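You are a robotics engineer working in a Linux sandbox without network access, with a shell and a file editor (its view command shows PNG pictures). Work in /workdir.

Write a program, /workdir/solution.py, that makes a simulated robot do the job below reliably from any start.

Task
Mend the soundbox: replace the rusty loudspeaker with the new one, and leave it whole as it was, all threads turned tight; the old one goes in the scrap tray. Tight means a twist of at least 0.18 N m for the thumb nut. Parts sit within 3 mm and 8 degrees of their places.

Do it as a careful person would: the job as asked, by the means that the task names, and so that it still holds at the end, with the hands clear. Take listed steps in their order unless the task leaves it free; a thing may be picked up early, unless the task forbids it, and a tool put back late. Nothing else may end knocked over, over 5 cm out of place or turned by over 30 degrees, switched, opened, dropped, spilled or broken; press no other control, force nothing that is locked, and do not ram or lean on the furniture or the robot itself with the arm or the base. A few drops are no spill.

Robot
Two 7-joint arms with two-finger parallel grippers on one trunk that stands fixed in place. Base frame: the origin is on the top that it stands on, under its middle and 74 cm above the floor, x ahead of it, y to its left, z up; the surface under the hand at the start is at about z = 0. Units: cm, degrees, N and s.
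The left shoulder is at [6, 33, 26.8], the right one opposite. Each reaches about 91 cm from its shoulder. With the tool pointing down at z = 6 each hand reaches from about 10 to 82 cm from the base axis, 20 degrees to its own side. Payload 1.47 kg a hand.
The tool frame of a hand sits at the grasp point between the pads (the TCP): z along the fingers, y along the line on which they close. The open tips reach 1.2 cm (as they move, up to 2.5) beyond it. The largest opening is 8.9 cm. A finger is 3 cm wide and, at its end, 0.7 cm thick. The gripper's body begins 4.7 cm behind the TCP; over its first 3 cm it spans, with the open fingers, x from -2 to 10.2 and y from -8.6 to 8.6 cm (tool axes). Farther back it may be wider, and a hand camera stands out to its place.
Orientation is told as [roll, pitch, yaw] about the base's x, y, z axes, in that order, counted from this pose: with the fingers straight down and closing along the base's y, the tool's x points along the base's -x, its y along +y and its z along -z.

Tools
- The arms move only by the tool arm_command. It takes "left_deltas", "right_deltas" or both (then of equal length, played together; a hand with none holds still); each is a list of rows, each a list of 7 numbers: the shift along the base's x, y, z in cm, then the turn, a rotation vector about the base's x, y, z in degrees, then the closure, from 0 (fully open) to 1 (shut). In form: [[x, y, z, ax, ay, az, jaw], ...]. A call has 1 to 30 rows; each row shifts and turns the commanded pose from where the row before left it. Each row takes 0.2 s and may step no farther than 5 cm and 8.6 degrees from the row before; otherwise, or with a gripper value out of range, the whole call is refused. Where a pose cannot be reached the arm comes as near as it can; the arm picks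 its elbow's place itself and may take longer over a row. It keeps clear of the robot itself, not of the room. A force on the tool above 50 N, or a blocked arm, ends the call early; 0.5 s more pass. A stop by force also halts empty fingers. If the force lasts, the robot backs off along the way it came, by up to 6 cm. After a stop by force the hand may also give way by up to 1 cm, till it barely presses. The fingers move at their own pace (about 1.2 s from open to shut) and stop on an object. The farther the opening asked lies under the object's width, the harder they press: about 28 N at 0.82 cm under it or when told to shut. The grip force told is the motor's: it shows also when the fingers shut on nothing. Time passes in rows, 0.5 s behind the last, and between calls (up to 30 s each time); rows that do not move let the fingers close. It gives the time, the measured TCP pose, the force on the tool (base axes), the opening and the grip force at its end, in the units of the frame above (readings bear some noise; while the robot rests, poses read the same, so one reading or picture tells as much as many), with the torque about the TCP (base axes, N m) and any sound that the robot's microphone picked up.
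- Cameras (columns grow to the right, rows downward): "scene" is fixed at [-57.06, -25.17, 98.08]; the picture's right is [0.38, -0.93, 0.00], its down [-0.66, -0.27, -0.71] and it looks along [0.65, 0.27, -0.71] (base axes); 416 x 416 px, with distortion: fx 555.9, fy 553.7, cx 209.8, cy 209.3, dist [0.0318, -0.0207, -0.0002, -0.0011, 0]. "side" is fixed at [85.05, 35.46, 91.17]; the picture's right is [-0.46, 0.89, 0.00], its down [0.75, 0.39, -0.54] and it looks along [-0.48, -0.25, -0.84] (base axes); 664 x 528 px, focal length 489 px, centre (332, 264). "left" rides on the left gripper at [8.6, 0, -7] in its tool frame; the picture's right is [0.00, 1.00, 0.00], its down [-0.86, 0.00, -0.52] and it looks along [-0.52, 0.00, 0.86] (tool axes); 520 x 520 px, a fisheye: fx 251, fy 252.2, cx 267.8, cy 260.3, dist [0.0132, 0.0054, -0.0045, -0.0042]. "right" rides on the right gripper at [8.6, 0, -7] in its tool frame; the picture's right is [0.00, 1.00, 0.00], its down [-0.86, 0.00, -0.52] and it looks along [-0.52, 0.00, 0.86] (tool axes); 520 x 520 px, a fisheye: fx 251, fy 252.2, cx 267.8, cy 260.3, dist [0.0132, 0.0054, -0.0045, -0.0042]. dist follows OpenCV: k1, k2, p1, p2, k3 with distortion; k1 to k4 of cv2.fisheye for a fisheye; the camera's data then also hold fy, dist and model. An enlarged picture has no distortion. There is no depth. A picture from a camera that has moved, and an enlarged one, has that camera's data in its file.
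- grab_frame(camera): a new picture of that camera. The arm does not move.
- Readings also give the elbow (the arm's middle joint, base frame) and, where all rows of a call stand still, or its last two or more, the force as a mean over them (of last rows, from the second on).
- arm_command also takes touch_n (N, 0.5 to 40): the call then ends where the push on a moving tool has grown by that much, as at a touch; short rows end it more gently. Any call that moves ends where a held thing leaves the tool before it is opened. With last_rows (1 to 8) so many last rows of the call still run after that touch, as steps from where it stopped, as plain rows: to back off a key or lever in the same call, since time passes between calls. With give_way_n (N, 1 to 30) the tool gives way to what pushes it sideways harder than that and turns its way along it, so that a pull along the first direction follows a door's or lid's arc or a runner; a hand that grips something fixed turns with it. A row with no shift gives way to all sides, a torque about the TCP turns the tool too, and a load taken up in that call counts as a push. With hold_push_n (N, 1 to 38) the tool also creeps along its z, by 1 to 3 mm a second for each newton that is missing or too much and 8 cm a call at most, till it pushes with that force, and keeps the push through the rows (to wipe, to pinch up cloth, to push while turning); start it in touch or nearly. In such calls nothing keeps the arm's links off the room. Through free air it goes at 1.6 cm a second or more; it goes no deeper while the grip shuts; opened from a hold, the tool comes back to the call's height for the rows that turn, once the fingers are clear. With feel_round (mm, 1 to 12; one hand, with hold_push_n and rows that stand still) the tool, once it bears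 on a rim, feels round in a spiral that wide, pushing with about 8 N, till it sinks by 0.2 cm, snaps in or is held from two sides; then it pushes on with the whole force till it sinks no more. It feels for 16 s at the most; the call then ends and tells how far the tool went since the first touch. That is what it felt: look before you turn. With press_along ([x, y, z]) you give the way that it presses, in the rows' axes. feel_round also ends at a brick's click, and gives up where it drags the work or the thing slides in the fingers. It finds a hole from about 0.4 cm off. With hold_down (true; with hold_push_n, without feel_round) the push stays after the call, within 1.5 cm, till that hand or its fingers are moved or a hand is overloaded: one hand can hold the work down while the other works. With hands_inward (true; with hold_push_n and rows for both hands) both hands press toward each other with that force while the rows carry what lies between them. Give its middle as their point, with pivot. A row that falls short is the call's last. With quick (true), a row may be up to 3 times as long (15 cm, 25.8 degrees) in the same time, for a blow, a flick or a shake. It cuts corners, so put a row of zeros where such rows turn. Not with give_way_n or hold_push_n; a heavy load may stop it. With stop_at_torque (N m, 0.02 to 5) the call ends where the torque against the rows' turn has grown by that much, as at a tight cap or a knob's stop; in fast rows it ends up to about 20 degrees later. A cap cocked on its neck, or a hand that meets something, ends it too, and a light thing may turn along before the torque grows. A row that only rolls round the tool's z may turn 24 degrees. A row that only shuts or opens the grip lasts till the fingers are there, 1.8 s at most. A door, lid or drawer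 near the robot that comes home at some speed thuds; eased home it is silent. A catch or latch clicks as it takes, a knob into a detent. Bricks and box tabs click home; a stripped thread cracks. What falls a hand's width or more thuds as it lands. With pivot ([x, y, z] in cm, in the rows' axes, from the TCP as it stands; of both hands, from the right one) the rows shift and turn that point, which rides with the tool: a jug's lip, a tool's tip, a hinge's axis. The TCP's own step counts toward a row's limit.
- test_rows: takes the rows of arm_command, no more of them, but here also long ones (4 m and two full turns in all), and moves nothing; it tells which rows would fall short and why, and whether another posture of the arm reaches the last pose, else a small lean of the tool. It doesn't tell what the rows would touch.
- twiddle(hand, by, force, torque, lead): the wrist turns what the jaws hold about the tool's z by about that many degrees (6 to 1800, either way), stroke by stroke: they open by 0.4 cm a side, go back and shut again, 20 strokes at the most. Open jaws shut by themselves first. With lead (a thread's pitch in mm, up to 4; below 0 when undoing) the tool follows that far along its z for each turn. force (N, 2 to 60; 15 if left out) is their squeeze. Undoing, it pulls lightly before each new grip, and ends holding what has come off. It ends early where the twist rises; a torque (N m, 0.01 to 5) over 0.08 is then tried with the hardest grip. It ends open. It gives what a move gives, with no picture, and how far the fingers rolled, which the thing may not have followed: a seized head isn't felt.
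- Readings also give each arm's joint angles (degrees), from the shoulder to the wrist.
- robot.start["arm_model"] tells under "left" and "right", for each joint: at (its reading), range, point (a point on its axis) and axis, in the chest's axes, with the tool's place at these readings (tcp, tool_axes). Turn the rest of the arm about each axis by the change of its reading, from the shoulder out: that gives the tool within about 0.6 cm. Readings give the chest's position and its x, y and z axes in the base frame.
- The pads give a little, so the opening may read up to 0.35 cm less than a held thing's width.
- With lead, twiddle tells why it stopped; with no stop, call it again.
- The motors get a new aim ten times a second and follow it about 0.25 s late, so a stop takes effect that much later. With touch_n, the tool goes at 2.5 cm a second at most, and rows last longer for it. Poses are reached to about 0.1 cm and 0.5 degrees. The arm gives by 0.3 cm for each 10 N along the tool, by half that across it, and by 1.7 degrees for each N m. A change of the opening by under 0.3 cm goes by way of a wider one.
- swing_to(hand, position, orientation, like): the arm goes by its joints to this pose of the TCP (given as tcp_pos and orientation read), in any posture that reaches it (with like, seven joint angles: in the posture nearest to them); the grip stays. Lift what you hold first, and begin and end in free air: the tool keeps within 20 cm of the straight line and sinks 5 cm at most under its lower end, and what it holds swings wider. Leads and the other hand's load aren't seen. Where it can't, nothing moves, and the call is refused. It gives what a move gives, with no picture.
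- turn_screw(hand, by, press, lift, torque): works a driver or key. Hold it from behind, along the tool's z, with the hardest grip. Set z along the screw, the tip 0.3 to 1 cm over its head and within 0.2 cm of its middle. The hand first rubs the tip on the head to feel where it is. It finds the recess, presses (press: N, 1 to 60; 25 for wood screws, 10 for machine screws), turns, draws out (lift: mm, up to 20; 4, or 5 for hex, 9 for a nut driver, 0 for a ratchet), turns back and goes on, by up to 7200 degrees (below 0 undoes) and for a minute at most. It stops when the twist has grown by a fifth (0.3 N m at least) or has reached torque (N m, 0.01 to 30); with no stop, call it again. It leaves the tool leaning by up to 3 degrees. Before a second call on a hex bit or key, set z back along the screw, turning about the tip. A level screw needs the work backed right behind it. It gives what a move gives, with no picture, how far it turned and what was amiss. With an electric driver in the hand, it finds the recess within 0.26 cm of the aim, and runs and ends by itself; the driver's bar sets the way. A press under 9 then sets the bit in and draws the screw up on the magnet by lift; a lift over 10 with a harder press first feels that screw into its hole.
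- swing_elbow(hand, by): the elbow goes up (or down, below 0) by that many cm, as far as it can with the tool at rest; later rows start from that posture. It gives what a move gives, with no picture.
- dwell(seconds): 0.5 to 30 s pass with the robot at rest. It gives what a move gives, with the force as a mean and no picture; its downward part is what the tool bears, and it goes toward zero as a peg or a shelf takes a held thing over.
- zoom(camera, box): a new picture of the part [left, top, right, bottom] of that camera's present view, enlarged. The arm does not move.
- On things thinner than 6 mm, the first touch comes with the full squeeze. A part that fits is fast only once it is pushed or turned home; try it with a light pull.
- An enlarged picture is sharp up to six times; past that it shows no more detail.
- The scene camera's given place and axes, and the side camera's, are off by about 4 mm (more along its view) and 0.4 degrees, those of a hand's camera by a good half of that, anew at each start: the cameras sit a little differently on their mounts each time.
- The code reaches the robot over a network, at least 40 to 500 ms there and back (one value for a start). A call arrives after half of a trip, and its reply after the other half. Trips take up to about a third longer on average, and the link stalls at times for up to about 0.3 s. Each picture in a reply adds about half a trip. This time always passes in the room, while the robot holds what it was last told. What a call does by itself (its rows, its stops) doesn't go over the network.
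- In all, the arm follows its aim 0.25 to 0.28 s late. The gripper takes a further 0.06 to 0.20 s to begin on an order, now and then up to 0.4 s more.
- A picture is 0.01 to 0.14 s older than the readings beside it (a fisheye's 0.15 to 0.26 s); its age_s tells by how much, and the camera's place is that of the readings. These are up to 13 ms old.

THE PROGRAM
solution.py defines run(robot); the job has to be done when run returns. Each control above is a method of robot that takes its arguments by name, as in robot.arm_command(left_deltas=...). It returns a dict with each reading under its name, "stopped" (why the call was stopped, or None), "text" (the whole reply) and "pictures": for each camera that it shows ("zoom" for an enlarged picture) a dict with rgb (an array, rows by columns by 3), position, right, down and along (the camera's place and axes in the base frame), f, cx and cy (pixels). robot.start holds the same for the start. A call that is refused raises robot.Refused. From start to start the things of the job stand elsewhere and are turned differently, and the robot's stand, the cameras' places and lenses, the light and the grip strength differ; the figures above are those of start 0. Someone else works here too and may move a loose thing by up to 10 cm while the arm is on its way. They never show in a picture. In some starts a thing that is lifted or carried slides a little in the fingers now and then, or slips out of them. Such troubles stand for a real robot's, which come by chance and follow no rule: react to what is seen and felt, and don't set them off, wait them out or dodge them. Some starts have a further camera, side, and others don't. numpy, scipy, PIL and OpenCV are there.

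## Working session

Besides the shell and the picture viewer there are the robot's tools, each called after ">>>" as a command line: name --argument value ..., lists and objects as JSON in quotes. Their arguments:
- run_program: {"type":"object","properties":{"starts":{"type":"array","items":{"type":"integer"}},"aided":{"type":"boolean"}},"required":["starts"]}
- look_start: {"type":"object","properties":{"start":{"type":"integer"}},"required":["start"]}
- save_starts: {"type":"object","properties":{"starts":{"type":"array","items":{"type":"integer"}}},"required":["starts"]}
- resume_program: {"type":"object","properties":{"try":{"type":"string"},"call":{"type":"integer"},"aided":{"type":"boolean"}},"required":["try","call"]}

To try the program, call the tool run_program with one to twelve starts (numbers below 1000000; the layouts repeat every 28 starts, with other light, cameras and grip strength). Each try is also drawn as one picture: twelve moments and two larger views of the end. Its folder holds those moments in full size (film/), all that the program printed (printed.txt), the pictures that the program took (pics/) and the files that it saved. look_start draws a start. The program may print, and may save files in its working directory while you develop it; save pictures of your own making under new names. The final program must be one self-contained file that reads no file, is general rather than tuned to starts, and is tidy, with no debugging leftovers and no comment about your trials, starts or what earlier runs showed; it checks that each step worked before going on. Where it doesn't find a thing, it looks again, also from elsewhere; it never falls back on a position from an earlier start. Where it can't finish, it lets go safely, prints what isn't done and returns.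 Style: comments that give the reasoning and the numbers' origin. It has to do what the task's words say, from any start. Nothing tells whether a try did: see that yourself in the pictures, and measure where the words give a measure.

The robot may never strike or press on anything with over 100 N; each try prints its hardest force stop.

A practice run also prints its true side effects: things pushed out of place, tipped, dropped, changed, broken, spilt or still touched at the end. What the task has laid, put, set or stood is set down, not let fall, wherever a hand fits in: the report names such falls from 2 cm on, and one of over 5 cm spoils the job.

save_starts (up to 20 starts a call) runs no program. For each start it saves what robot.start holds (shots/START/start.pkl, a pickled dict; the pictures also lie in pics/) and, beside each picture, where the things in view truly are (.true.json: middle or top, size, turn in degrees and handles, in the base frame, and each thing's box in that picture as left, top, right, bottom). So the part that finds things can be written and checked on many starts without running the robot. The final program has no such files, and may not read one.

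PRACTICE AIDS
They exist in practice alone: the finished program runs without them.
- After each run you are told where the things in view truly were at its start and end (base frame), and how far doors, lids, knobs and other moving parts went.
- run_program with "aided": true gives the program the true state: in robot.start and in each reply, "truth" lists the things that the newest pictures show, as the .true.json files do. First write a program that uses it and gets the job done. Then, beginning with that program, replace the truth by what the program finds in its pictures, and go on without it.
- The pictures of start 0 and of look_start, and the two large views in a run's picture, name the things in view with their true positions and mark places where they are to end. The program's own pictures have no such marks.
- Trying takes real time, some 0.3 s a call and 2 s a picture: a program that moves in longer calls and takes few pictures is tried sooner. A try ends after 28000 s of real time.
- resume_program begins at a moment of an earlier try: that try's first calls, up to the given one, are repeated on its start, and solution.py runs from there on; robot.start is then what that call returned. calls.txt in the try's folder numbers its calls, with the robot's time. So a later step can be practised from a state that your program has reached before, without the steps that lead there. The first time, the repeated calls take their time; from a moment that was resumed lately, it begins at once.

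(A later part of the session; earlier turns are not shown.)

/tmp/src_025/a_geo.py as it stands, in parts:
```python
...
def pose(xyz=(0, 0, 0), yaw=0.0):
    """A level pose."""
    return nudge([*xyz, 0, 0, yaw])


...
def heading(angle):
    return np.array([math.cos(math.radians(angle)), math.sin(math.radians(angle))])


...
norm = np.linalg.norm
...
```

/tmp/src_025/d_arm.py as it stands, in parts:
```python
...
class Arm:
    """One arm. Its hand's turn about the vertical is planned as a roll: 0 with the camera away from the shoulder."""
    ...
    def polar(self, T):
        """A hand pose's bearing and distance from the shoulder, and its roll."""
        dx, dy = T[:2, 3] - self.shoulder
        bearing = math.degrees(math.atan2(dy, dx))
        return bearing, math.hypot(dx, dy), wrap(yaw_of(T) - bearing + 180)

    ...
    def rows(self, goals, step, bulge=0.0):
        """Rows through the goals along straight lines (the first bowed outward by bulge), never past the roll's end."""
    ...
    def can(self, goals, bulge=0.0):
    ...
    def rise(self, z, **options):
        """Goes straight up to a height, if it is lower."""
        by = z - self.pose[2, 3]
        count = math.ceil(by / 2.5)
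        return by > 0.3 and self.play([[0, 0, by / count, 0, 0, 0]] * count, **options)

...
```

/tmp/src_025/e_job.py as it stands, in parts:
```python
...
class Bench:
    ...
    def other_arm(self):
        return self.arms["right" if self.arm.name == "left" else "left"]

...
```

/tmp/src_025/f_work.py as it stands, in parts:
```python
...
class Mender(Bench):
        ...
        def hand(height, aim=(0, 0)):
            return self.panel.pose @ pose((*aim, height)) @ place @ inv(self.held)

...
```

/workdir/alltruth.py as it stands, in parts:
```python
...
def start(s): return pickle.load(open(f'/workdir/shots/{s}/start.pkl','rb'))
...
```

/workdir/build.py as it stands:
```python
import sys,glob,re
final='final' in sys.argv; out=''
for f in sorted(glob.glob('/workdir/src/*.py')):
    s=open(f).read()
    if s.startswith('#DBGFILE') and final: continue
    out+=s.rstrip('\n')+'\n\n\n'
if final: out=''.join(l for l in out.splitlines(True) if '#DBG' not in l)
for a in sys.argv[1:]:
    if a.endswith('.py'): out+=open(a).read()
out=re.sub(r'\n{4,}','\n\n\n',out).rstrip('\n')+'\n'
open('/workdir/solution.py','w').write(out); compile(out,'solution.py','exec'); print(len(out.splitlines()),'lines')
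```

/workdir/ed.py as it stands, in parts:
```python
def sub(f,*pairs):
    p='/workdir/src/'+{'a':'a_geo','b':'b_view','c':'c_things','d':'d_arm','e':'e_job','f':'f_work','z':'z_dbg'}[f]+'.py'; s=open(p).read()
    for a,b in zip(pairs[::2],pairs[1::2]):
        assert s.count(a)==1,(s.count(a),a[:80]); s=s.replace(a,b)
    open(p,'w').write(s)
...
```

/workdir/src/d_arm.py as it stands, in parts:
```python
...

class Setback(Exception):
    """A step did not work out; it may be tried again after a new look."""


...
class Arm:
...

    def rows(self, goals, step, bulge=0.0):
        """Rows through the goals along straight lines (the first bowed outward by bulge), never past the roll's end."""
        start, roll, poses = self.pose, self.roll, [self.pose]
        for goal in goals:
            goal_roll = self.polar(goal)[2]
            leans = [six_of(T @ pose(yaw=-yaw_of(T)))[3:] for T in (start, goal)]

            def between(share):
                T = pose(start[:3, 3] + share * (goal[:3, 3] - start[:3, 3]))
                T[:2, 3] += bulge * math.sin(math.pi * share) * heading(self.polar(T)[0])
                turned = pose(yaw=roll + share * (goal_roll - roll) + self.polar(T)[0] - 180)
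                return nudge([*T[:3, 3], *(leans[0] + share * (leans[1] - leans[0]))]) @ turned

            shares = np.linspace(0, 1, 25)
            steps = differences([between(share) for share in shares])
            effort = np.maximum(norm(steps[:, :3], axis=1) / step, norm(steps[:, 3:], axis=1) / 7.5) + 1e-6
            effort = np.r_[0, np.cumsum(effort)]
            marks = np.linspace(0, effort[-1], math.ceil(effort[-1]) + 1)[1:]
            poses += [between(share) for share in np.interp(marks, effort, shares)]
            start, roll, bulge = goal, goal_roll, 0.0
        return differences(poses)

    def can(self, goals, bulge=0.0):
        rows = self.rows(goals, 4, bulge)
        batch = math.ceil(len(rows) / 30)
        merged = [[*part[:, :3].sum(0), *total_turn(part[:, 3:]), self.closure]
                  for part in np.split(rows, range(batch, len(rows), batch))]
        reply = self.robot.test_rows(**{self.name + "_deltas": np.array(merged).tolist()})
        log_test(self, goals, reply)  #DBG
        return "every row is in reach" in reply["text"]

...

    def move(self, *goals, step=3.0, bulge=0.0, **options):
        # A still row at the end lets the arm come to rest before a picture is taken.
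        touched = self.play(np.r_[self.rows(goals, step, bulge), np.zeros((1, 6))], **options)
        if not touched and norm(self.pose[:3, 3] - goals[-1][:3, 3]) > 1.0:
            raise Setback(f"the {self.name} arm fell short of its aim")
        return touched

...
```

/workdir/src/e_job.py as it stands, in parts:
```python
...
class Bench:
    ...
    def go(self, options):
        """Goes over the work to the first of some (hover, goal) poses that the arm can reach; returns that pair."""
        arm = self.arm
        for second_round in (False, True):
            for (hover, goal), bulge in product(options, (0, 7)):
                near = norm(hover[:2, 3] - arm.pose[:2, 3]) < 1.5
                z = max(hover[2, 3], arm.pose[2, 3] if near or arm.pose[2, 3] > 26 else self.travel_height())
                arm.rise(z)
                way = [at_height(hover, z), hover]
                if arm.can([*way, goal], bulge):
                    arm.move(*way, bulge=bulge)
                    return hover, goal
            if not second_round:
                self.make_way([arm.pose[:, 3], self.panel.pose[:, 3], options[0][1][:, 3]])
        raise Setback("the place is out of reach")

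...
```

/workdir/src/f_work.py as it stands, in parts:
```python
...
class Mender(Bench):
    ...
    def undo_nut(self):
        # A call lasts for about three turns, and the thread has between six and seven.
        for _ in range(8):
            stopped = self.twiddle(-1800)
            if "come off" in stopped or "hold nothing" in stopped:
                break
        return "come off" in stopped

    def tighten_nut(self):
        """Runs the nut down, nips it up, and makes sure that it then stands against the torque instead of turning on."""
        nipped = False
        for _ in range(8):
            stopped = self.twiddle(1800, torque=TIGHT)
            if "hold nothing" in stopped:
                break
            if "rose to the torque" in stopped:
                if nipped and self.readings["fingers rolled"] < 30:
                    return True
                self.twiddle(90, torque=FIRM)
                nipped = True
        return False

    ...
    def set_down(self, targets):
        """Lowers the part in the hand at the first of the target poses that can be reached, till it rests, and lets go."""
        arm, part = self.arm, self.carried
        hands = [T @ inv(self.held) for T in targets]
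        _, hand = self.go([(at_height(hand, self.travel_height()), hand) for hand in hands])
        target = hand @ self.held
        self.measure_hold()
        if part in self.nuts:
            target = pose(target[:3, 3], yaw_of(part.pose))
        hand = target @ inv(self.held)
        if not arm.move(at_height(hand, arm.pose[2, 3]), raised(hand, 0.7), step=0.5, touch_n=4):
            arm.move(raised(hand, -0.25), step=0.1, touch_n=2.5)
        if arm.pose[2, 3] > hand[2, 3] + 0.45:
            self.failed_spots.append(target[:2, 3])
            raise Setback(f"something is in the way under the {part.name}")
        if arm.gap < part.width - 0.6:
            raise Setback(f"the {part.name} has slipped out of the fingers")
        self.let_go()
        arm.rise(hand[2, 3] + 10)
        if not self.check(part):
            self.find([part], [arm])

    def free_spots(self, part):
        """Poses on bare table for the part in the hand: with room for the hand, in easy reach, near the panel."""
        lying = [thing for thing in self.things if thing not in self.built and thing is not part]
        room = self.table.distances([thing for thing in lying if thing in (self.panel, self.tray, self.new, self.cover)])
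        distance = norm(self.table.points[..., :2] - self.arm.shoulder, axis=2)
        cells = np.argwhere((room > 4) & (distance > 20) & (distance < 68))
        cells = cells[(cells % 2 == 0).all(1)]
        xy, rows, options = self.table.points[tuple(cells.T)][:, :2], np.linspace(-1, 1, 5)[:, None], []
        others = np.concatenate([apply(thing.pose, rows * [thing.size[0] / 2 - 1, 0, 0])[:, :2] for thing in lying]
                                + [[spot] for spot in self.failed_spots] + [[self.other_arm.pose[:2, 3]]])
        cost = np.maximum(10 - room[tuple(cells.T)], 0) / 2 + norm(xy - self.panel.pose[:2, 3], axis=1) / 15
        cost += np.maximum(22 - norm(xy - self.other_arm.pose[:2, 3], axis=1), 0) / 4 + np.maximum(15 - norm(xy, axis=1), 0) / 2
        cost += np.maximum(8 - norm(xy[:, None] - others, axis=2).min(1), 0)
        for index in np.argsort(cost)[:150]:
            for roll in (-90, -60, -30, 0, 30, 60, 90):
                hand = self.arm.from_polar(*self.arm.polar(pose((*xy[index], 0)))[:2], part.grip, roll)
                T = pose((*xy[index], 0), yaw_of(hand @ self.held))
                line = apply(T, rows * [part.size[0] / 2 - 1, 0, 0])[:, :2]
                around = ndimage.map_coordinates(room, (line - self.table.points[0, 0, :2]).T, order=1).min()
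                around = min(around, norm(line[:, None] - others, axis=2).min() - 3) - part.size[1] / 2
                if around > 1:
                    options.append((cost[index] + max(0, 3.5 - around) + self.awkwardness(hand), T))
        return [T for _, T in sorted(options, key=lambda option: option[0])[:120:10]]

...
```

View /workdir/v/a.png

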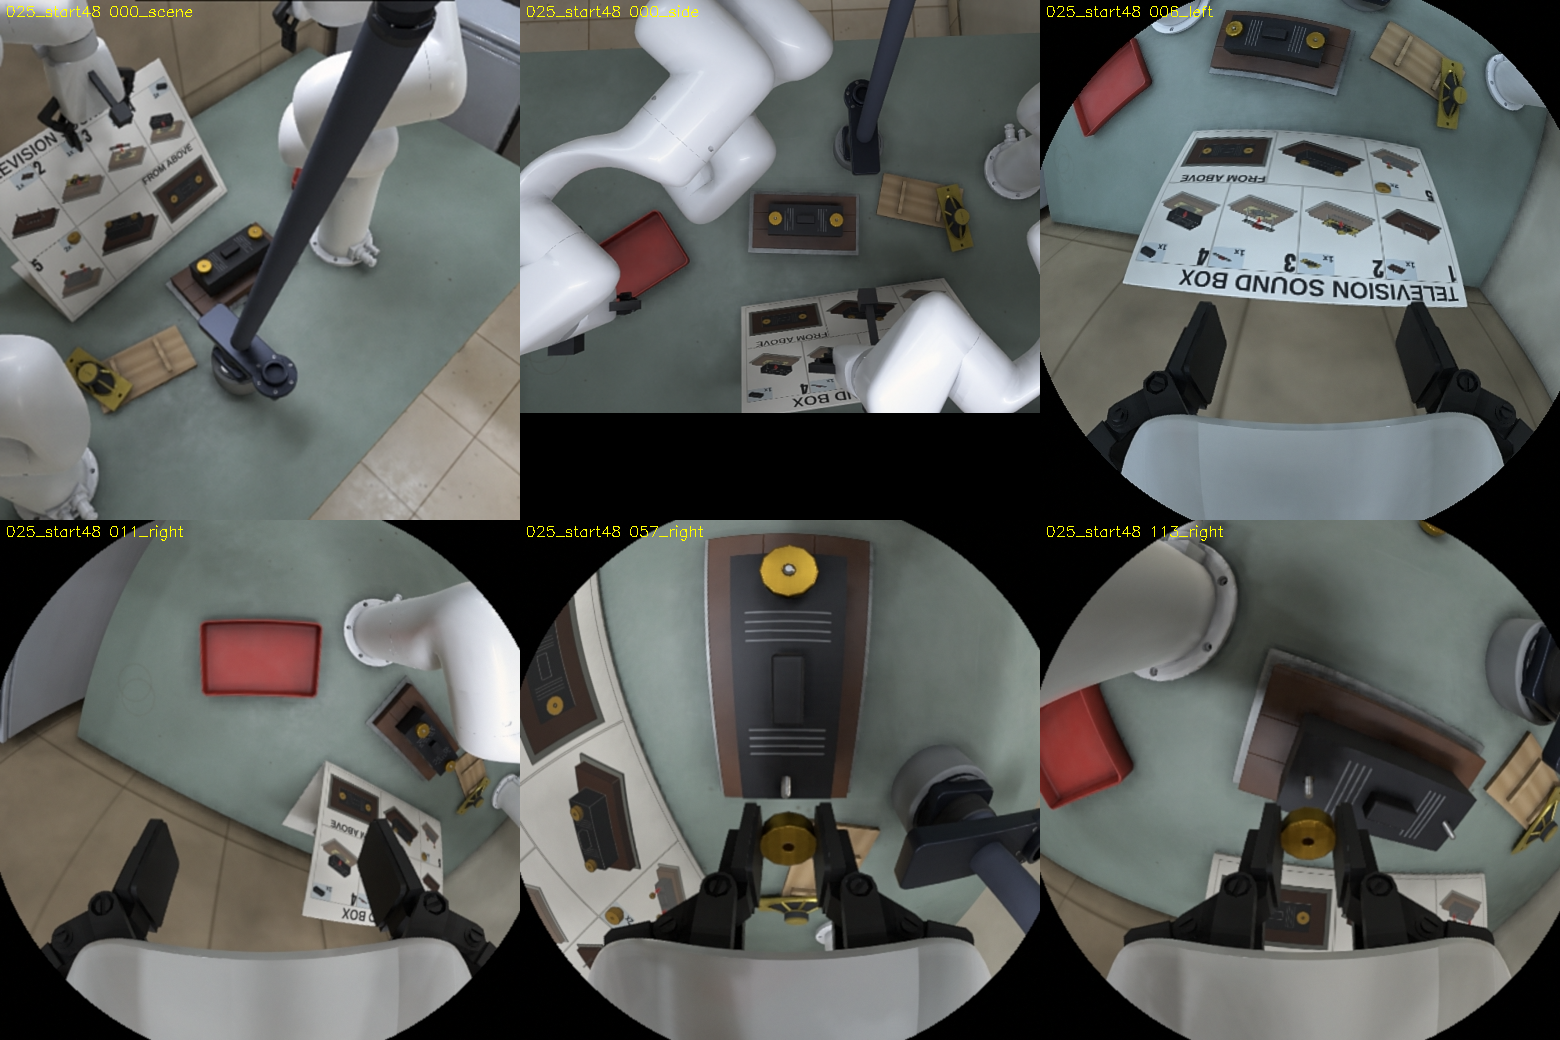

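```bash
cd /workdir && grep -H "held thing left\|slipped" runs/01[67]_*/printed.txt runs/025_*/printed.txt | cut -c1-130; echo; awk '/STEP fit the thumb/{f=1} f' runs/025_start47/log.txt | grep -v " r arm\| l arm" | cut -c1-170 | head -90
```

```text
runs/017_start11/printed.txt:Trying to take off the rear cover: the left arm was stopped: stopped in row 16 (left hand): the held 
runs/017_start11/printed.txt:Trying to fit the thumb nut: the left arm was stopped: stopped in row 5 (left hand): the held thing l
runs/017_start15/printed.txt:Trying to fit the rear cover: the left arm was stopped: stopped in row 2 (left hand): the held thing 
runs/025_start46/printed.txt:Trying to fit the clamp strap: the right arm was stopped: stopped in row 3 (right hand): the held thi
runs/025_start49/printed.txt:Trying to scrap the rusty loudspeaker: the left arm was stopped: stopped in row 3 (left hand): the he

STEP fit the thumb nut
   fit 69  thumb nut [27.95 1.93 -0.04] yaw -72.0 tilt 1.4 edges 0.92 col 0.97
   fit 70  thumb nut [27.97 1.96 -0.01] yaw -72.1 tilt 0.2 edges 0.88 col 0.97
   fit 71 held thumb nut [28.08 2.06 11.68] yaw -73.2 tilt 1.2 edges 0.94 col 0.00
   held [0.02 0.01 -2.68 0.45 -0.22 148.28]
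   fit 72 held thumb nut [27.05 19.52 11.44] yaw -4.3 tilt 0.4 edges 0.80 col 0.00
   held [0.05 0.00 -2.68 0.36 -0.06 148.78]
   fit 73  panel [21.67 17.00 -0.03] yaw 25.4 tilt 0.2 edges 0.97 col 0.85
   AIM thumb nut [0.00 0.00] off [-0.04 0.01 -0.65 0.01 0.04 -0.00] False
   SEAT thumb nut [-0.02 -0.02 -0.01 0.01 0.04 -0.00]
   fit 74 held thumb nut [27.09 19.62 7.83] yaw -6.0 tilt 0.4 edges 0.78 col 0.00
   held [0.09 0.00 -2.68 0.37 -0.11 147.10]
866 l twi 0 {'by': 1800, 'torque': 0.26} [27.08 19.56 10.01] [-0.1, 0.3, -52.8] F [-0.7, -0.7, 0.0] gap 3.67 j -42 -175  ['fingers rolled: 1160.0', 'strokes: 7']
938 l twi 0 {'by': 1800, 'torque': 0.26} [27.06 19.58 9.77] [0.2, 0.2, 41.6] F [0.4, -0.7, -0.5] gap 3.59 j -17 -96  ['fingers rolled: 805.0', 'strokes: 7']
964 l twi 0 {'by': 1800, 'torque': 0.26} [26.99 19.55 9.81] [0.0, 0.3, 35.1] F [0.4, 0.0, 0.9] gap 3.73 j -25 -98 the twist at the wrist rose to the torque asked for ['fi
973 l twi 0 {'by': 90, 'torque': 0.35} [27.02 19.52 9.78] [-0.3, 0.2, -54.9] F [0.2, -0.9, -0.3] gap 3.67 j -45 -175  ['fingers rolled: 90.0', 'strokes: 2']
994 l twi 0 {'by': 1800, 'torque': 0.26} [27.04 19.59 9.78] [0.3, 0.1, 97.0] F [1.0, 0.1, 1.4] gap 3.87 j -11 -44 the twist at the wrist rose to the torque asked for ['fi
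   fit 75  panel [21.66 17.04 -0.02] yaw 25.6 tilt 0.2 edges 0.99 col 0.84
   fit 76  thumb nut [27.03 19.56 7.25] yaw 14.5 tilt 0.1 edges 0.96 col 0.81
   SEATED thumb nut [0.04 -0.02 0.00 0.00 0.00 -11.35]
STEP fit the thumb nut
   fit 77  thumb nut [27.90 44.00 -0.06] yaw 11.7 tilt 1.3 edges 0.92 col 0.97
   fit 78  thumb nut [27.91 43.98 0.02] yaw 11.5 tilt 0.4 edges 0.92 col 0.97
   fit 79 held thumb nut [28.07 43.99 11.64] yaw 12.2 tilt 1.0 edges 0.84 col 0.00
   held [0.06 -0.03 -2.74 0.01 -0.03 -179.19]
   fit 80 held thumb nut [16.26 14.50 11.79] yaw 33.8 tilt 1.3 edges 0.80 col 0.00
   held [0.11 -0.00 -2.74 -0.00 0.38 -171.06]
   fit 81  panel [21.66 17.07 -0.03] yaw 25.6 tilt 0.1 edges 0.93 col 0.86
   AIM thumb nut [0.00 0.00] off [0.05 -0.04 -0.58 0.05 0.02 -0.16] False
   SEAT thumb nut [0.03 -0.01 0.43 0.05 -0.08 0.33]
   fit 82 held thumb nut [16.48 14.58 8.36] yaw 33.8 tilt 0.9 edges 0.75 col 0.00
   held [0.15 -0.02 -2.74 -0.20 0.50 -171.58]
   SEAT thumb nut [0.06 -0.02 0.40 0.02 0.06 -0.19]
   fit 83 held thumb nut [16.49 14.59 8.33] yaw 33.8 tilt 0.8 edges 0.73 col 0.00
   held [0.14 -0.02 -2.74 -0.19 0.53 -171.58]
   SEAT thumb nut [0.06 -0.03 0.38 0.15 0.06 -0.19]
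   fit 84 held thumb nut [16.48 14.59 8.31] yaw 33.8 tilt 0.8 edges 0.74 col 0.00
   held [0.14 -0.02 -2.74 -0.19 0.52 -171.55]
   SEAT thumb nut [0.06 -0.03 0.31 0.04 0.05 -0.16]
   fit 85 held thumb nut [16.48 14.59 8.24] yaw 33.8 tilt 0.8 edges 0.74 col 0.00
   held [0.14 -0.02 -2.74 -0.22 0.51 -171.50]
   SEAT thumb nut [0.06 -0.03 0.30 0.13 0.07 -0.11]
   fit 86 held thumb nut [16.48 14.58 8.24] yaw 33.7 tilt 0.8 edges 0.77 col 0.00
   held [0.15 -0.02 -2.74 -0.22 0.50 -171.57]
SETBACK the thumb nut does not go down to its seat
   fit 87 held thumb nut [16.69 14.44 11.72] yaw 26.3 tilt 1.4 edges 0.80 col 0.00
   held [0.13 0.02 -2.74 0.07 1.22 -171.24]
   fit 88  panel [21.64 17.05 -0.04] yaw 25.6 tilt 0.1 edges 0.92 col 0.83
   AIM thumb nut [0.00 0.00] off [-0.07 -0.03 -0.04 0.11 0.02 0.06] True
   fit 89 held thumb nut [16.47 14.57 10.35] yaw 25.9 tilt 1.9 edges 0.80 col 0.00
   held [0.17 0.00 -2.74 0.30 2.04 -170.99]
   fit 90  panel [21.65 17.05 -0.04] yaw 25.6 tilt 0.1 edges 0.96 col 0.83
   AIM thumb nut [0.00 0.00] off [-0.06 -0.00 -0.04 0.07 0.00 0.07] True
   fit 91 held thumb nut [16.61 14.54 10.36] yaw 26.0 tilt 1.6 edges 0.80 col 0.00
   held [0.15 0.03 -2.74 0.29 2.03 -170.91]
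   fit 92  panel [21.68 17.09 -0.06] yaw 25.6 tilt 0.2 edges 0.94 col 0.86
   AIM thumb nut [0.00 0.00] off [0.00 0.04 -0.04 0.27 0.11 0.03] True
   fit 93 held thumb nut [16.56 14.71 10.26] yaw 25.3 tilt 1.3 edges 0.74 col 0.00
   held [0.11 0.01 -2.74 0.40 1.66 -171.70]
   fit 94  panel [21.67 17.06 -0.06] yaw 25.6 tilt 0.1 edges 0.92 col 0.80
   AIM thumb nut [0.07 0.00] off [-0.08 0.06 -0.04 -0.18 0.02 -0.06] True
   fit 95 held thumb nut [16.49 14.61 10.30] yaw 25.6 tilt 1.9 edges 0.79 col 0.00
   held [0.18 0.01 -2.74 0.47 2.02 -171.22]
   fit 96  panel [21.66 17.08 -0.07] yaw 25.6 tilt 0.1 edges 0.96 col 0.79
   AIM thumb nut [-0.07 0.00] off [0.03 0.14 -0.06 0.07 -0.01 0.02] True
   fit 97 held thumb nut [16.60 14.50 10.31] yaw 26.1 tilt 1.4 edges 0.78 col 0.00
   held [0.11 0.01 -2.74 0.46 2.05 -170.89]
   fit 98  panel [21.66 17.07 -0.04] yaw 25.6 tilt 0.2 edges 0.96 col 0.82
   AIM thumb nut [0.00 0.07] off [-0.05 -0.10 -0.02 0.29 0.00 0.02] True
   fit 99 held thumb nut [16.48 14.61 10.41] yaw 25.5 tilt 1.8 edges 0.79 col 0.00
   held [0.16 0.02 -2.74 0.34 1.73 -171.43]
   fit 100  panel [21.66 17.07 -0.07] yaw 25.6 tilt 0.1 edges 0.96 col 0.80
   AIM thumb nut [-0.00 -0.07] off [-0.08 0.08 -0.06 0.07 -0.04 0.00] True
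   fit 101 held thumb nut [16.61 14.63 10.39] yaw 25.1 tilt 1.4 edges 0.75 col 0.00
   held [0.15 0.03 -2.74 0.29 1.81 -171.92]
   fit 102  panel [21.67 17.07 -0.04] yaw 25.6 tilt 0.1 edges 0.96 col 0.77
   AIM thumb nut [0.08 0.08] off [-0.07 -0.13 -0.04 -0.19 0.09 0.23] True
   fit 103 held thumb nut [16.57 14.77 10.42] yaw 25.5 tilt 1.7 edges 0.74 col 0.00
   held [0.12 0.00 -2.74 0.40 2.21 -171.84]
   fit 104  panel [21.64 17.06 -0.07] yaw 25.6 tilt 0.1 edges 0.96 col 0.80
   AIM thumb nut [-0.08 -0.08] off [0.02 0.08 -0.62 -0.11 -0.25 -0.33] False
   SEAT thumb nut [0.07 -0.02 -0.11 -0.01 -0.36 0.17]
   fit 105 held thumb nut [16.33 14.53 7.75] yaw 25.9 tilt 0.2 edges 0.60 col 0.00
   held [0.21 0.01 -2.74 -0.13 2.43 -171.56]
1202 l twi 0 {'by': 1800, 'torque': 0.26} [16.35 14.53 10.15] [0.7, 1.6, -83.7] F [0.4, 0.6, 0.6] gap 3.61 j -38 -175  ['fingers rolled: 1180.0', 'strokes: 7']
1264 l twi 0 {'by': 1800, 'torque': 0.26} [16.30 14.58 9.85] [1.4, 1.1, -84.4] F [-0.5, -0.8, 0.1] gap 3.61 j -38 -175  ['fingers rolled: 900.0', 'strokes: 6']
1290 l twi 0 {'by': 1800, 'torque': 0.26} [16.33 14.58 9.81] [1.0, -1.3, -9.2] F [-0.2, -0.8, 0.5] gap 3.61 j -19 -113 the twist at the wrist rose to the torque asked for
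1304 l twi 0 {'by': 90, 'torque': 0.35} [16.33 14.59 9.80] [1.1, -0.6, -47.6] F [0.3, 0.1, -0.7] gap 3.73 j -28 -147 the twist at the wrist rose to the torque asked for [
1316 l twi 0 {'by': 1800, 'torque': 0.26} [16.35 14.60 9.78] [0.6, -0.6, -51.4] F [-0.5, 0.2, 0.1] gap 3.6 j -28 -150 the twist at the wrist rose to the torque asked for 
   fit 106  panel [21.62 17.15 -0.06] yaw 25.0 tilt 0.2 edges 0.97 col 0.84
```

```bash
cd /workdir && cat fits.py; python3 fits.py 025_start47 71 72 74 79 80 82 89 105
```

```text
import sys,glob,cv2
from dev import sheet
run=sys.argv[1]; fs=[f'runs/{run}/fit{int(n):03d}.jpg' if ':' not in n else f'runs/{run.split("_")[0]}_start{n.split(":")[0]}/fit{int(n.split(":")[1]):03d}.jpg' for n in sys.argv[2:]]
sheet([cv2.imread(f) for f in fs],min(4,len(fs)),440 if len(fs)>3 else 600)
```

View /workdir/v/a.png

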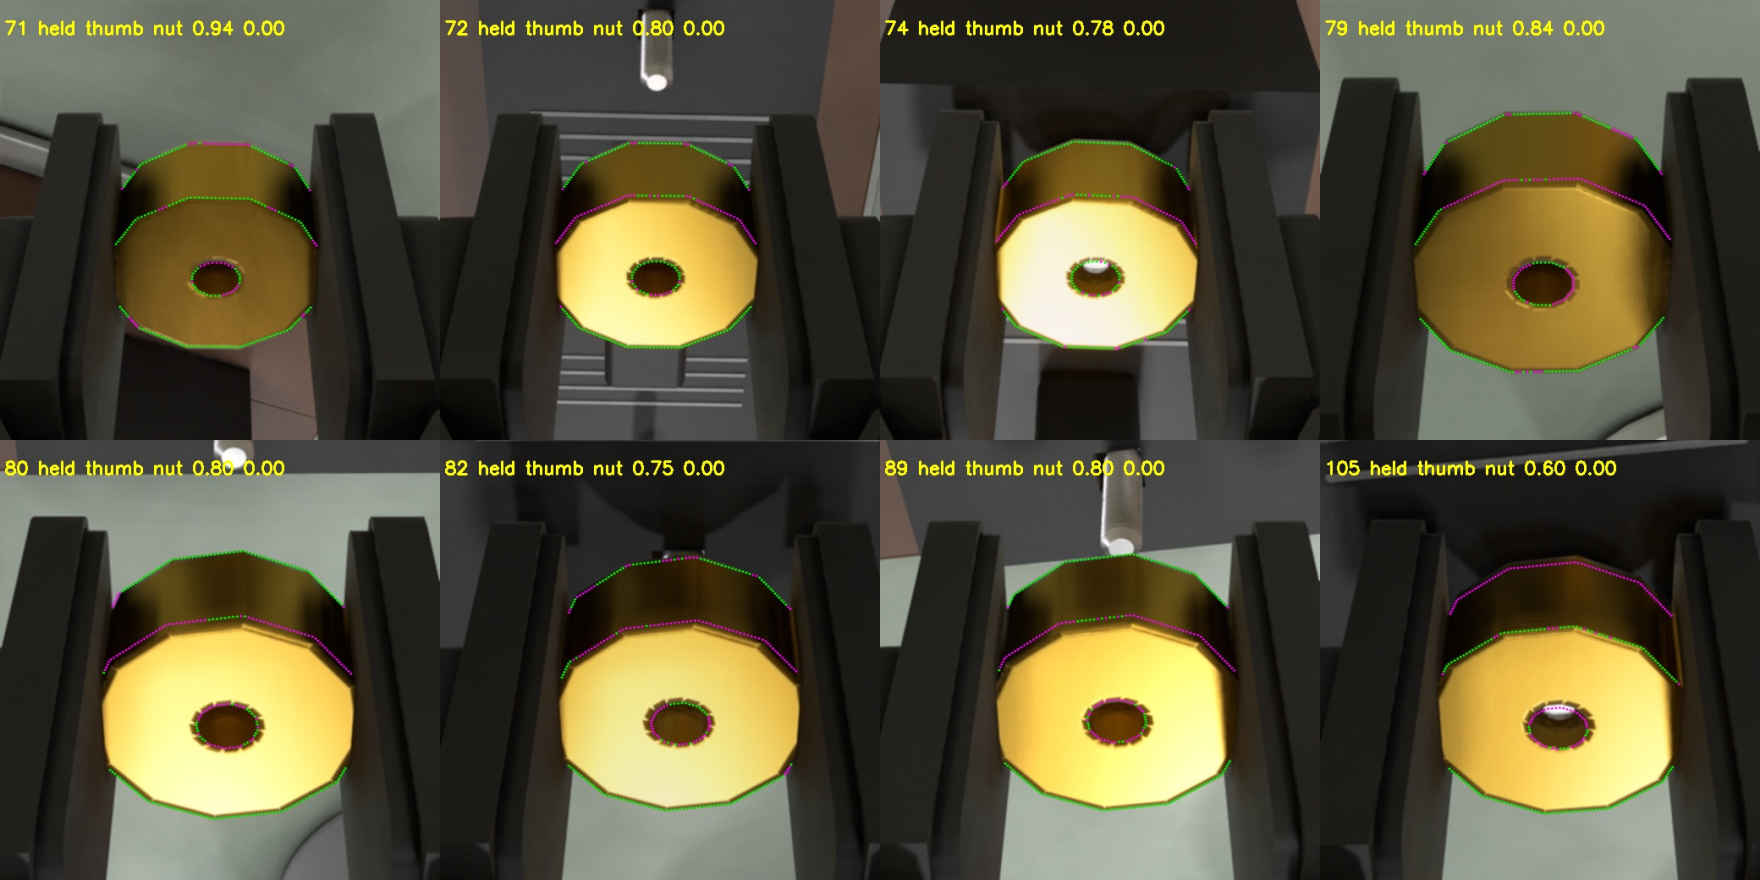

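```bash
cd /workdir && grep -B14 -A12 "SETBACK something" runs/025_start49/log.txt | cut -c1-200; echo; grep -B4 -A6 "SETBACK the panel" runs/025_start52/log.txt | cut -c1-200
```

```text
   fit 29  clamp strap [36.88 16.81 5.90] yaw 91.5 tilt 0.7 edges 0.74 col 0.88
541 l arm 11 {'touch_n': 5} [36.92 16.76 8.70] [0.1, 0.2, 91.7] F [0.2, 0.0, -0.3] gap 3.61 j 11 -63  
542 l arm 2  [36.92 16.75 8.59] [-0.4, -0.4, 91.2] F [-0.5, -0.5, 0.2] gap 3.61 j 12 -62  
543 l arm 1  [36.87 16.87 8.73] [0.0, 0.1, 91.6] F [0.0, -0.5, -0.2] gap 3.61 j 11 -63  
544 l arm 1  [36.87 16.77 8.72] [0.0, 0.0, 91.5] F [-0.1, -0.3, -0.1] gap 3.61 j 12 -63  
545 l arm 1  [36.87 16.77 8.71] [0.0, 0.0, 91.5] F [0.8, 0.4, 0.2] gap 1.81 j 12 -63  
548 l arm 3 {'touch_n': 15} [36.84 16.81 14.45] [0.0, 0.0, 91.5] F [-0.8, -0.2, -0.4] gap 1.81 j 11 -64  
   fit 30 held clamp strap [36.87 16.88 11.63] yaw 91.5 tilt 0.1 edges 0.90 col 0.00
   held [0.07 -0.03 -2.82 0.02 -0.23 -0.12]
551 l arm 8  [20.05 11.98 14.33] [0.0, 0.1, 123.6] F [0.2, -0.5, 0.0] gap 1.81 j 28 -18  
   fit 31 held clamp strap [20.08 11.98 11.60] yaw 123.7 tilt 0.6 edges 0.91 col 0.00
   held [-0.01 -0.03 -2.73 0.02 -0.70 0.02]
556 l arm 24 {'touch_n': 4} [19.88 11.95 3.19] [-0.1, 0.9, 123.6] F [0.5, 0.0, -0.3] gap 1.81 j 36 -18  
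557 l arm 9 {'touch_n': 2.5} [19.87 11.95 3.18] [0.0, 0.8, 123.6] F [-0.5, -0.4, 0.7] gap 1.81 j 36 -18 stopped in row 2 (left hand): the force on the tool changed by as much as was asked; the command
SETBACK something is in the way under the clamp strap
559 l arm 5  [20.02 12.07 14.30] [0.0, 0.9, 123.6] F [-0.2, -0.2, -0.8] gap 1.81 j 27 -18  
563 l arm 15  [36.07 46.02 14.42] [0.2, 0.4, 173.4] F [-0.2, -0.7, -1.1] gap 1.81 j -6 -28  
   fit 32 held clamp strap [36.09 46.03 11.44] yaw 173.4 tilt 0.7 edges 0.94 col 0.00
   held [-0.00 -0.03 -2.98 -0.03 -1.01 -0.08]
568 l arm 24 {'touch_n': 4} [35.77 45.83 3.51] [0.1, 1.0, 173.4] F [-0.2, -1.0, -1.6] gap 1.81 j -8 -31  
570 l arm 10 {'touch_n': 2.5} [35.91 46.01 3.20] [0.1, 1.0, 173.5] F [0.3, -1.0, 0.2] gap 1.81 j -8 -31 stopped in row 7 (left hand): the force on the tool changed by as much as was asked; the command
572 l arm 1  [35.91 46.01 3.20] [0.1, 1.0, 173.5] F [-0.1, -0.1, 0.8] gap 3.4 j -8 -31  
573 l arm 4  [35.83 46.03 12.99] [-0.1, 1.2, 173.5] F [-0.7, -0.2, -0.6] gap 3.4 j -7 -28  
   fit 33  clamp strap [35.80 46.00 -0.15] yaw 173.4 tilt 1.9 edges 0.85 col 0.97
STEP scrap the rusty loudspeaker
574 l arm 3  [35.77 46.02 18.95] [-0.1, 1.2, 173.5] F [0.2, -0.4, -0.6] gap 3.4 j -6 -28  
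578 l arm 13  [36.87 20.78 18.84] [-0.2, -0.1, 91.3] F [0.2, -0.1, 0.1] gap 3.4 j 5 -69  

   fit 73  panel [31.54 9.13 -0.06] yaw 72.3 tilt 0.0 edges 0.60 col 0.86
770 l arm 1  [33.41 14.74 16.35] [-0.4, -0.2, 73.7] F [0.5, 1.1, -0.6] gap 2.48 j -8 -69  
772 l arm 3  [32.66 12.79 16.19] [0.3, -0.1, 72.3] F [-0.2, -0.1, -0.5] gap 2.48 j -6 -68  
   fit 74  panel [31.53 9.11 -0.05] yaw 72.3 tilt 0.0 edges 0.88 col 0.86
SETBACK the panel is not where it was
774 l arm 3  [33.14 14.65 14.24] [-0.6, -0.3, 73.1] F [0.0, -0.4, 0.6] gap 2.48 j -8 -69  
   fit 75 held thumb nut [33.17 14.60 11.60] yaw 72.3 tilt 0.8 edges 0.81 col 0.00
   held [0.04 0.01 -2.73 0.63 0.33 -0.93]
   fit 76  panel [31.51 9.13 -0.06] yaw 72.4 tilt 0.0 edges 0.93 col 0.83
776 l arm 7 {'touch_n': 5} [33.25 14.72 11.92] [-0.6, -0.3, 73.1] F [-0.6, -0.1, -0.1] gap 2.48 j -8 -70  
778 l arm 2  [33.26 14.71 11.94] [-0.6, -0.3, 73.1] F [-0.3, -0.5, -0.6] gap 2.48 j -8 -70  
```

```bash
cd /workdir && cat ed.py && python3 - <<'E'
from ed import *
sub('d','''    def rows(self, goals, step, bulge=0.0):
        """Rows through the goals along straight lines (the first bowed outward by bulge), never past the roll's end."""
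''','''    def rows(self, goals, step, bulge=STRAIGHT):
        """Rows through the goals along straight lines, never past the roll's end. The first is bowed by bulge."""
''','''                T = pose(start[:3, 3] + share * (goal[:3, 3] - start[:3, 3]))
                T[:2, 3] += bulge * math.sin(math.pi * share) * heading(self.polar(T)[0])
                turned = pose(yaw=roll + share * (goal_roll - roll) + self.polar(T)[0] - 180)
''','''                out, up, extra_roll = np.multiply(bulge, math.sin(math.pi * share))
                T = pose(start[:3, 3] + share * (goal[:3, 3] - start[:3, 3]))
                T[:3, 3] += [*(out * heading(self.polar(T)[0])), up]
                rolled = np.clip(roll + share * (goal_roll - roll) + extra_roll, min(-120, roll, goal_roll), max(120, roll, goal_roll))
                turned = pose(yaw=rolled + self.polar(T)[0] - 180)
''','goal, goal_roll, 0.0','goal, goal_roll, STRAIGHT','def can(self, goals, bulge=0.0)','def can(self, goals, bulge=STRAIGHT)','step=3.0, bulge=0.0,','step=3.0, bulge=STRAIGHT,',
'''class Setback(Exception):''','''# Bulges of a way (outward from the shoulder, upward, in roll) that take the hand round its arm's base or the mast.
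STRAIGHT = (0, 0, 0)
DETOURS = list(product((0, 7, -5), (0, 8), (0, 80, -80)))


class Setback(Exception):''')
sub('e','''        for second_round in (False, True):
            for (hover, goal), bulge in product(options, (0, 7)):''','''        for bulges in ([STRAIGHT, (7, 0, 0)], DETOURS):
            for (hover, goal), bulge in product(options, bulges):''','''            if not second_round:
''','''            if bulges is not DETOURS:
''')
sub('f','''        cost += np.maximum(22 - norm(xy - self.other_arm.pose[:2, 3], axis=1), 0) / 4 + np.maximum(15 - norm(xy, axis=1), 0) / 2
''','''        cost += np.maximum(22 - norm(xy - self.other_arm.pose[:2, 3], axis=1), 0) / 4
        # The mast stands at the origin, and the gap between it and an arm's base is hardly wider than the hand.
        cost += np.maximum(22 - norm(xy, axis=1), 0) / 2 + np.maximum(14 - xy[:, 0], 0) / 2
''','hand[2, 3] + 0.45:','hand[2, 3] + 0.6:',
'''            if "come off" in stopped or "hold nothing" in stopped:''','''            if any(end in stopped for end in ("come off", "hold nothing", "no room")):''',
'''            if "hold nothing" in stopped:
                break
            if "rose''','''            if "hold nothing" in stopped or "no room" in stopped:
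                break
            if "rose''')
E
cat > run_x.py <<'E'

def run(robot):
    robot.start.setdefault("arm_model", {"right": {"point": [[6, -33, 0]]}})
    arm = Arm(robot, dict(robot.start), "right"); arm.closure = 0.5
    print(arm.shoulder, arm.pose[:3, 3], robot.start["right_joint angles"])
    goal = pose((14.92, -16.27, 19), -94.3)
    print([b for b in DETOURS if arm.can([goal], b)])
    arm.rise(36)
    print(robot.swing_to(hand="right", position=[30, -25, 36], orientation=[0, 0, -160], like=[20, -35, 0, 130, 0, 85, 0])["text"][:900])
E
python3 build.py run_x.py; grep -n "arm_command" runs/025_start48/calls.txt | awk '$2>526 && $2<531'
```

```text
def sub(f,*pairs):
    p='/workdir/src/'+{'a':'a_geo','b':'b_view','c':'c_things','d':'d_arm','e':'e_job','f':'f_work','z':'z_dbg'}[f]+'.py'; s=open(p).read()
    for a,b in zip(pairs[::2],pairs[1::2]):
        assert s.count(a)==1,(s.count(a),a[:80]); s=s.replace(a,b)
    open(p,'w').write(s)
def between(f,a,b,new):
    p='/workdir/src/'+{'a':'a_geo','b':'b_view','c':'c_things','d':'d_arm','e':'e_job','f':'f_work','z':'z_dbg'}[f]+'.py'; s=open(p).read()
    assert s.count(a)==1,(s.count(a),a); i=s.index(a); j=s.index(b,i+1) if b else len(s); open(p,'w').write(s[:i]+new+s[j:])
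1423 lines
104:104 526.8 s arm_command
106:106 528.5 s arm_command
```

>>> resume_program --try "025_start48" --call 106

```text
start 48: the program ran to its end; ended at 534 s after 20 calls; force stops 0; side effects: none; picture: runs/026_start48/film.png
truly, at the start (base frame, cm): speaker panel middle [15.4, -11.9, 4.5], turned -94.0 degrees; new loudspeaker middle [15.7, 19.6, 2.5], turned -169.0 degrees; rear cover middle [15.4, -11.9, 5.7], turned -94.0 degrees; thumb nut middle [15.8, -6.0, 8.0], turned -94.0 degrees; thumb nut middle [15.0, -17.8, 8.0], turned -94.0 degrees; pod scrap top [22.0, -47.4, 0.4], turned -60.0 degrees; leaflet middle [39.5, -3.7, 13.3], turned -84.0 degrees; scrap tray middle [22.0, -47.4, 1.5], turned -60.0 degrees; spares board middle [11.9, 12.6, 0.8], turned -104.0 degrees
truly, at the end (base frame, cm): speaker panel middle [15.2, -12.3, 4.5], turned -94.0 degrees; new loudspeaker middle [15.7, 19.6, 2.5], turned -169.0 degrees; rear cover middle [15.2, -12.3, 5.8], turned -94.0 degrees; thumb nut middle [-7.9, -13.9, 0.8], turned -54.0 degrees; thumb nut middle [-13.9, -8.0, 0.8], turned -14.0 degrees; pod scrap top [22.0, -47.4, 0.4], turned -60.0 degrees; leaflet middle [39.5, -3.7, 13.3], turned -84.0 degrees; scrap tray middle [22.0, -47.4, 1.5], turned -60.0 degrees
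[  6. -33.] [-13.95  -8.01  19.06] [114.5, -28.3, 13.4, 149.3, 7.1, 58.3, -6.2]
[(0, 0, 80), (0, 8, 80), (-5, 0, 0), (-5, 0, 80), (-5, 8, 0), (-5, 8, 80)]
time: 534.4
left_tcp_pos: [42.35, 11.99, 48.18]
left_orientation: [-0.1, 0.0, 100.0]
left_wrist_force: [0.3, -0.6, -0.6]
left_torque: [0.01, -0.01, -0.03]
left_finger_gap: 8.86
left_grip_force: 0.1
left_joint angles: [30.5, -3.7, -0.4, 78.5, -0.1, 105.1, -49.9]
left_elbow: [9.0, 31.24, 56.42]
right_tcp_pos: [29.99, -25.04, 36.03]
right_orientation: [-0.1, -0.4, -160.0]
right_wrist_force: [0.4, -0.3, -0.4]
right_torque: [0.0, 0.02, 0.02]
right_finger_gap: 4.46
right_grip_force: 0.1
right_joint angles: [18.6, -42.9, -0.2, 131.0, 0.0, 92.3, -1.6]
right_elbow: [-9.12, -38.33, 51.83]
chest position: [0.02, -0.01, 26.8]
chest axes: [[1.0, -0.0001, 0.0], [0.0001, 1.0, 0.0], [0.0, 0.0, 1.0]]
```

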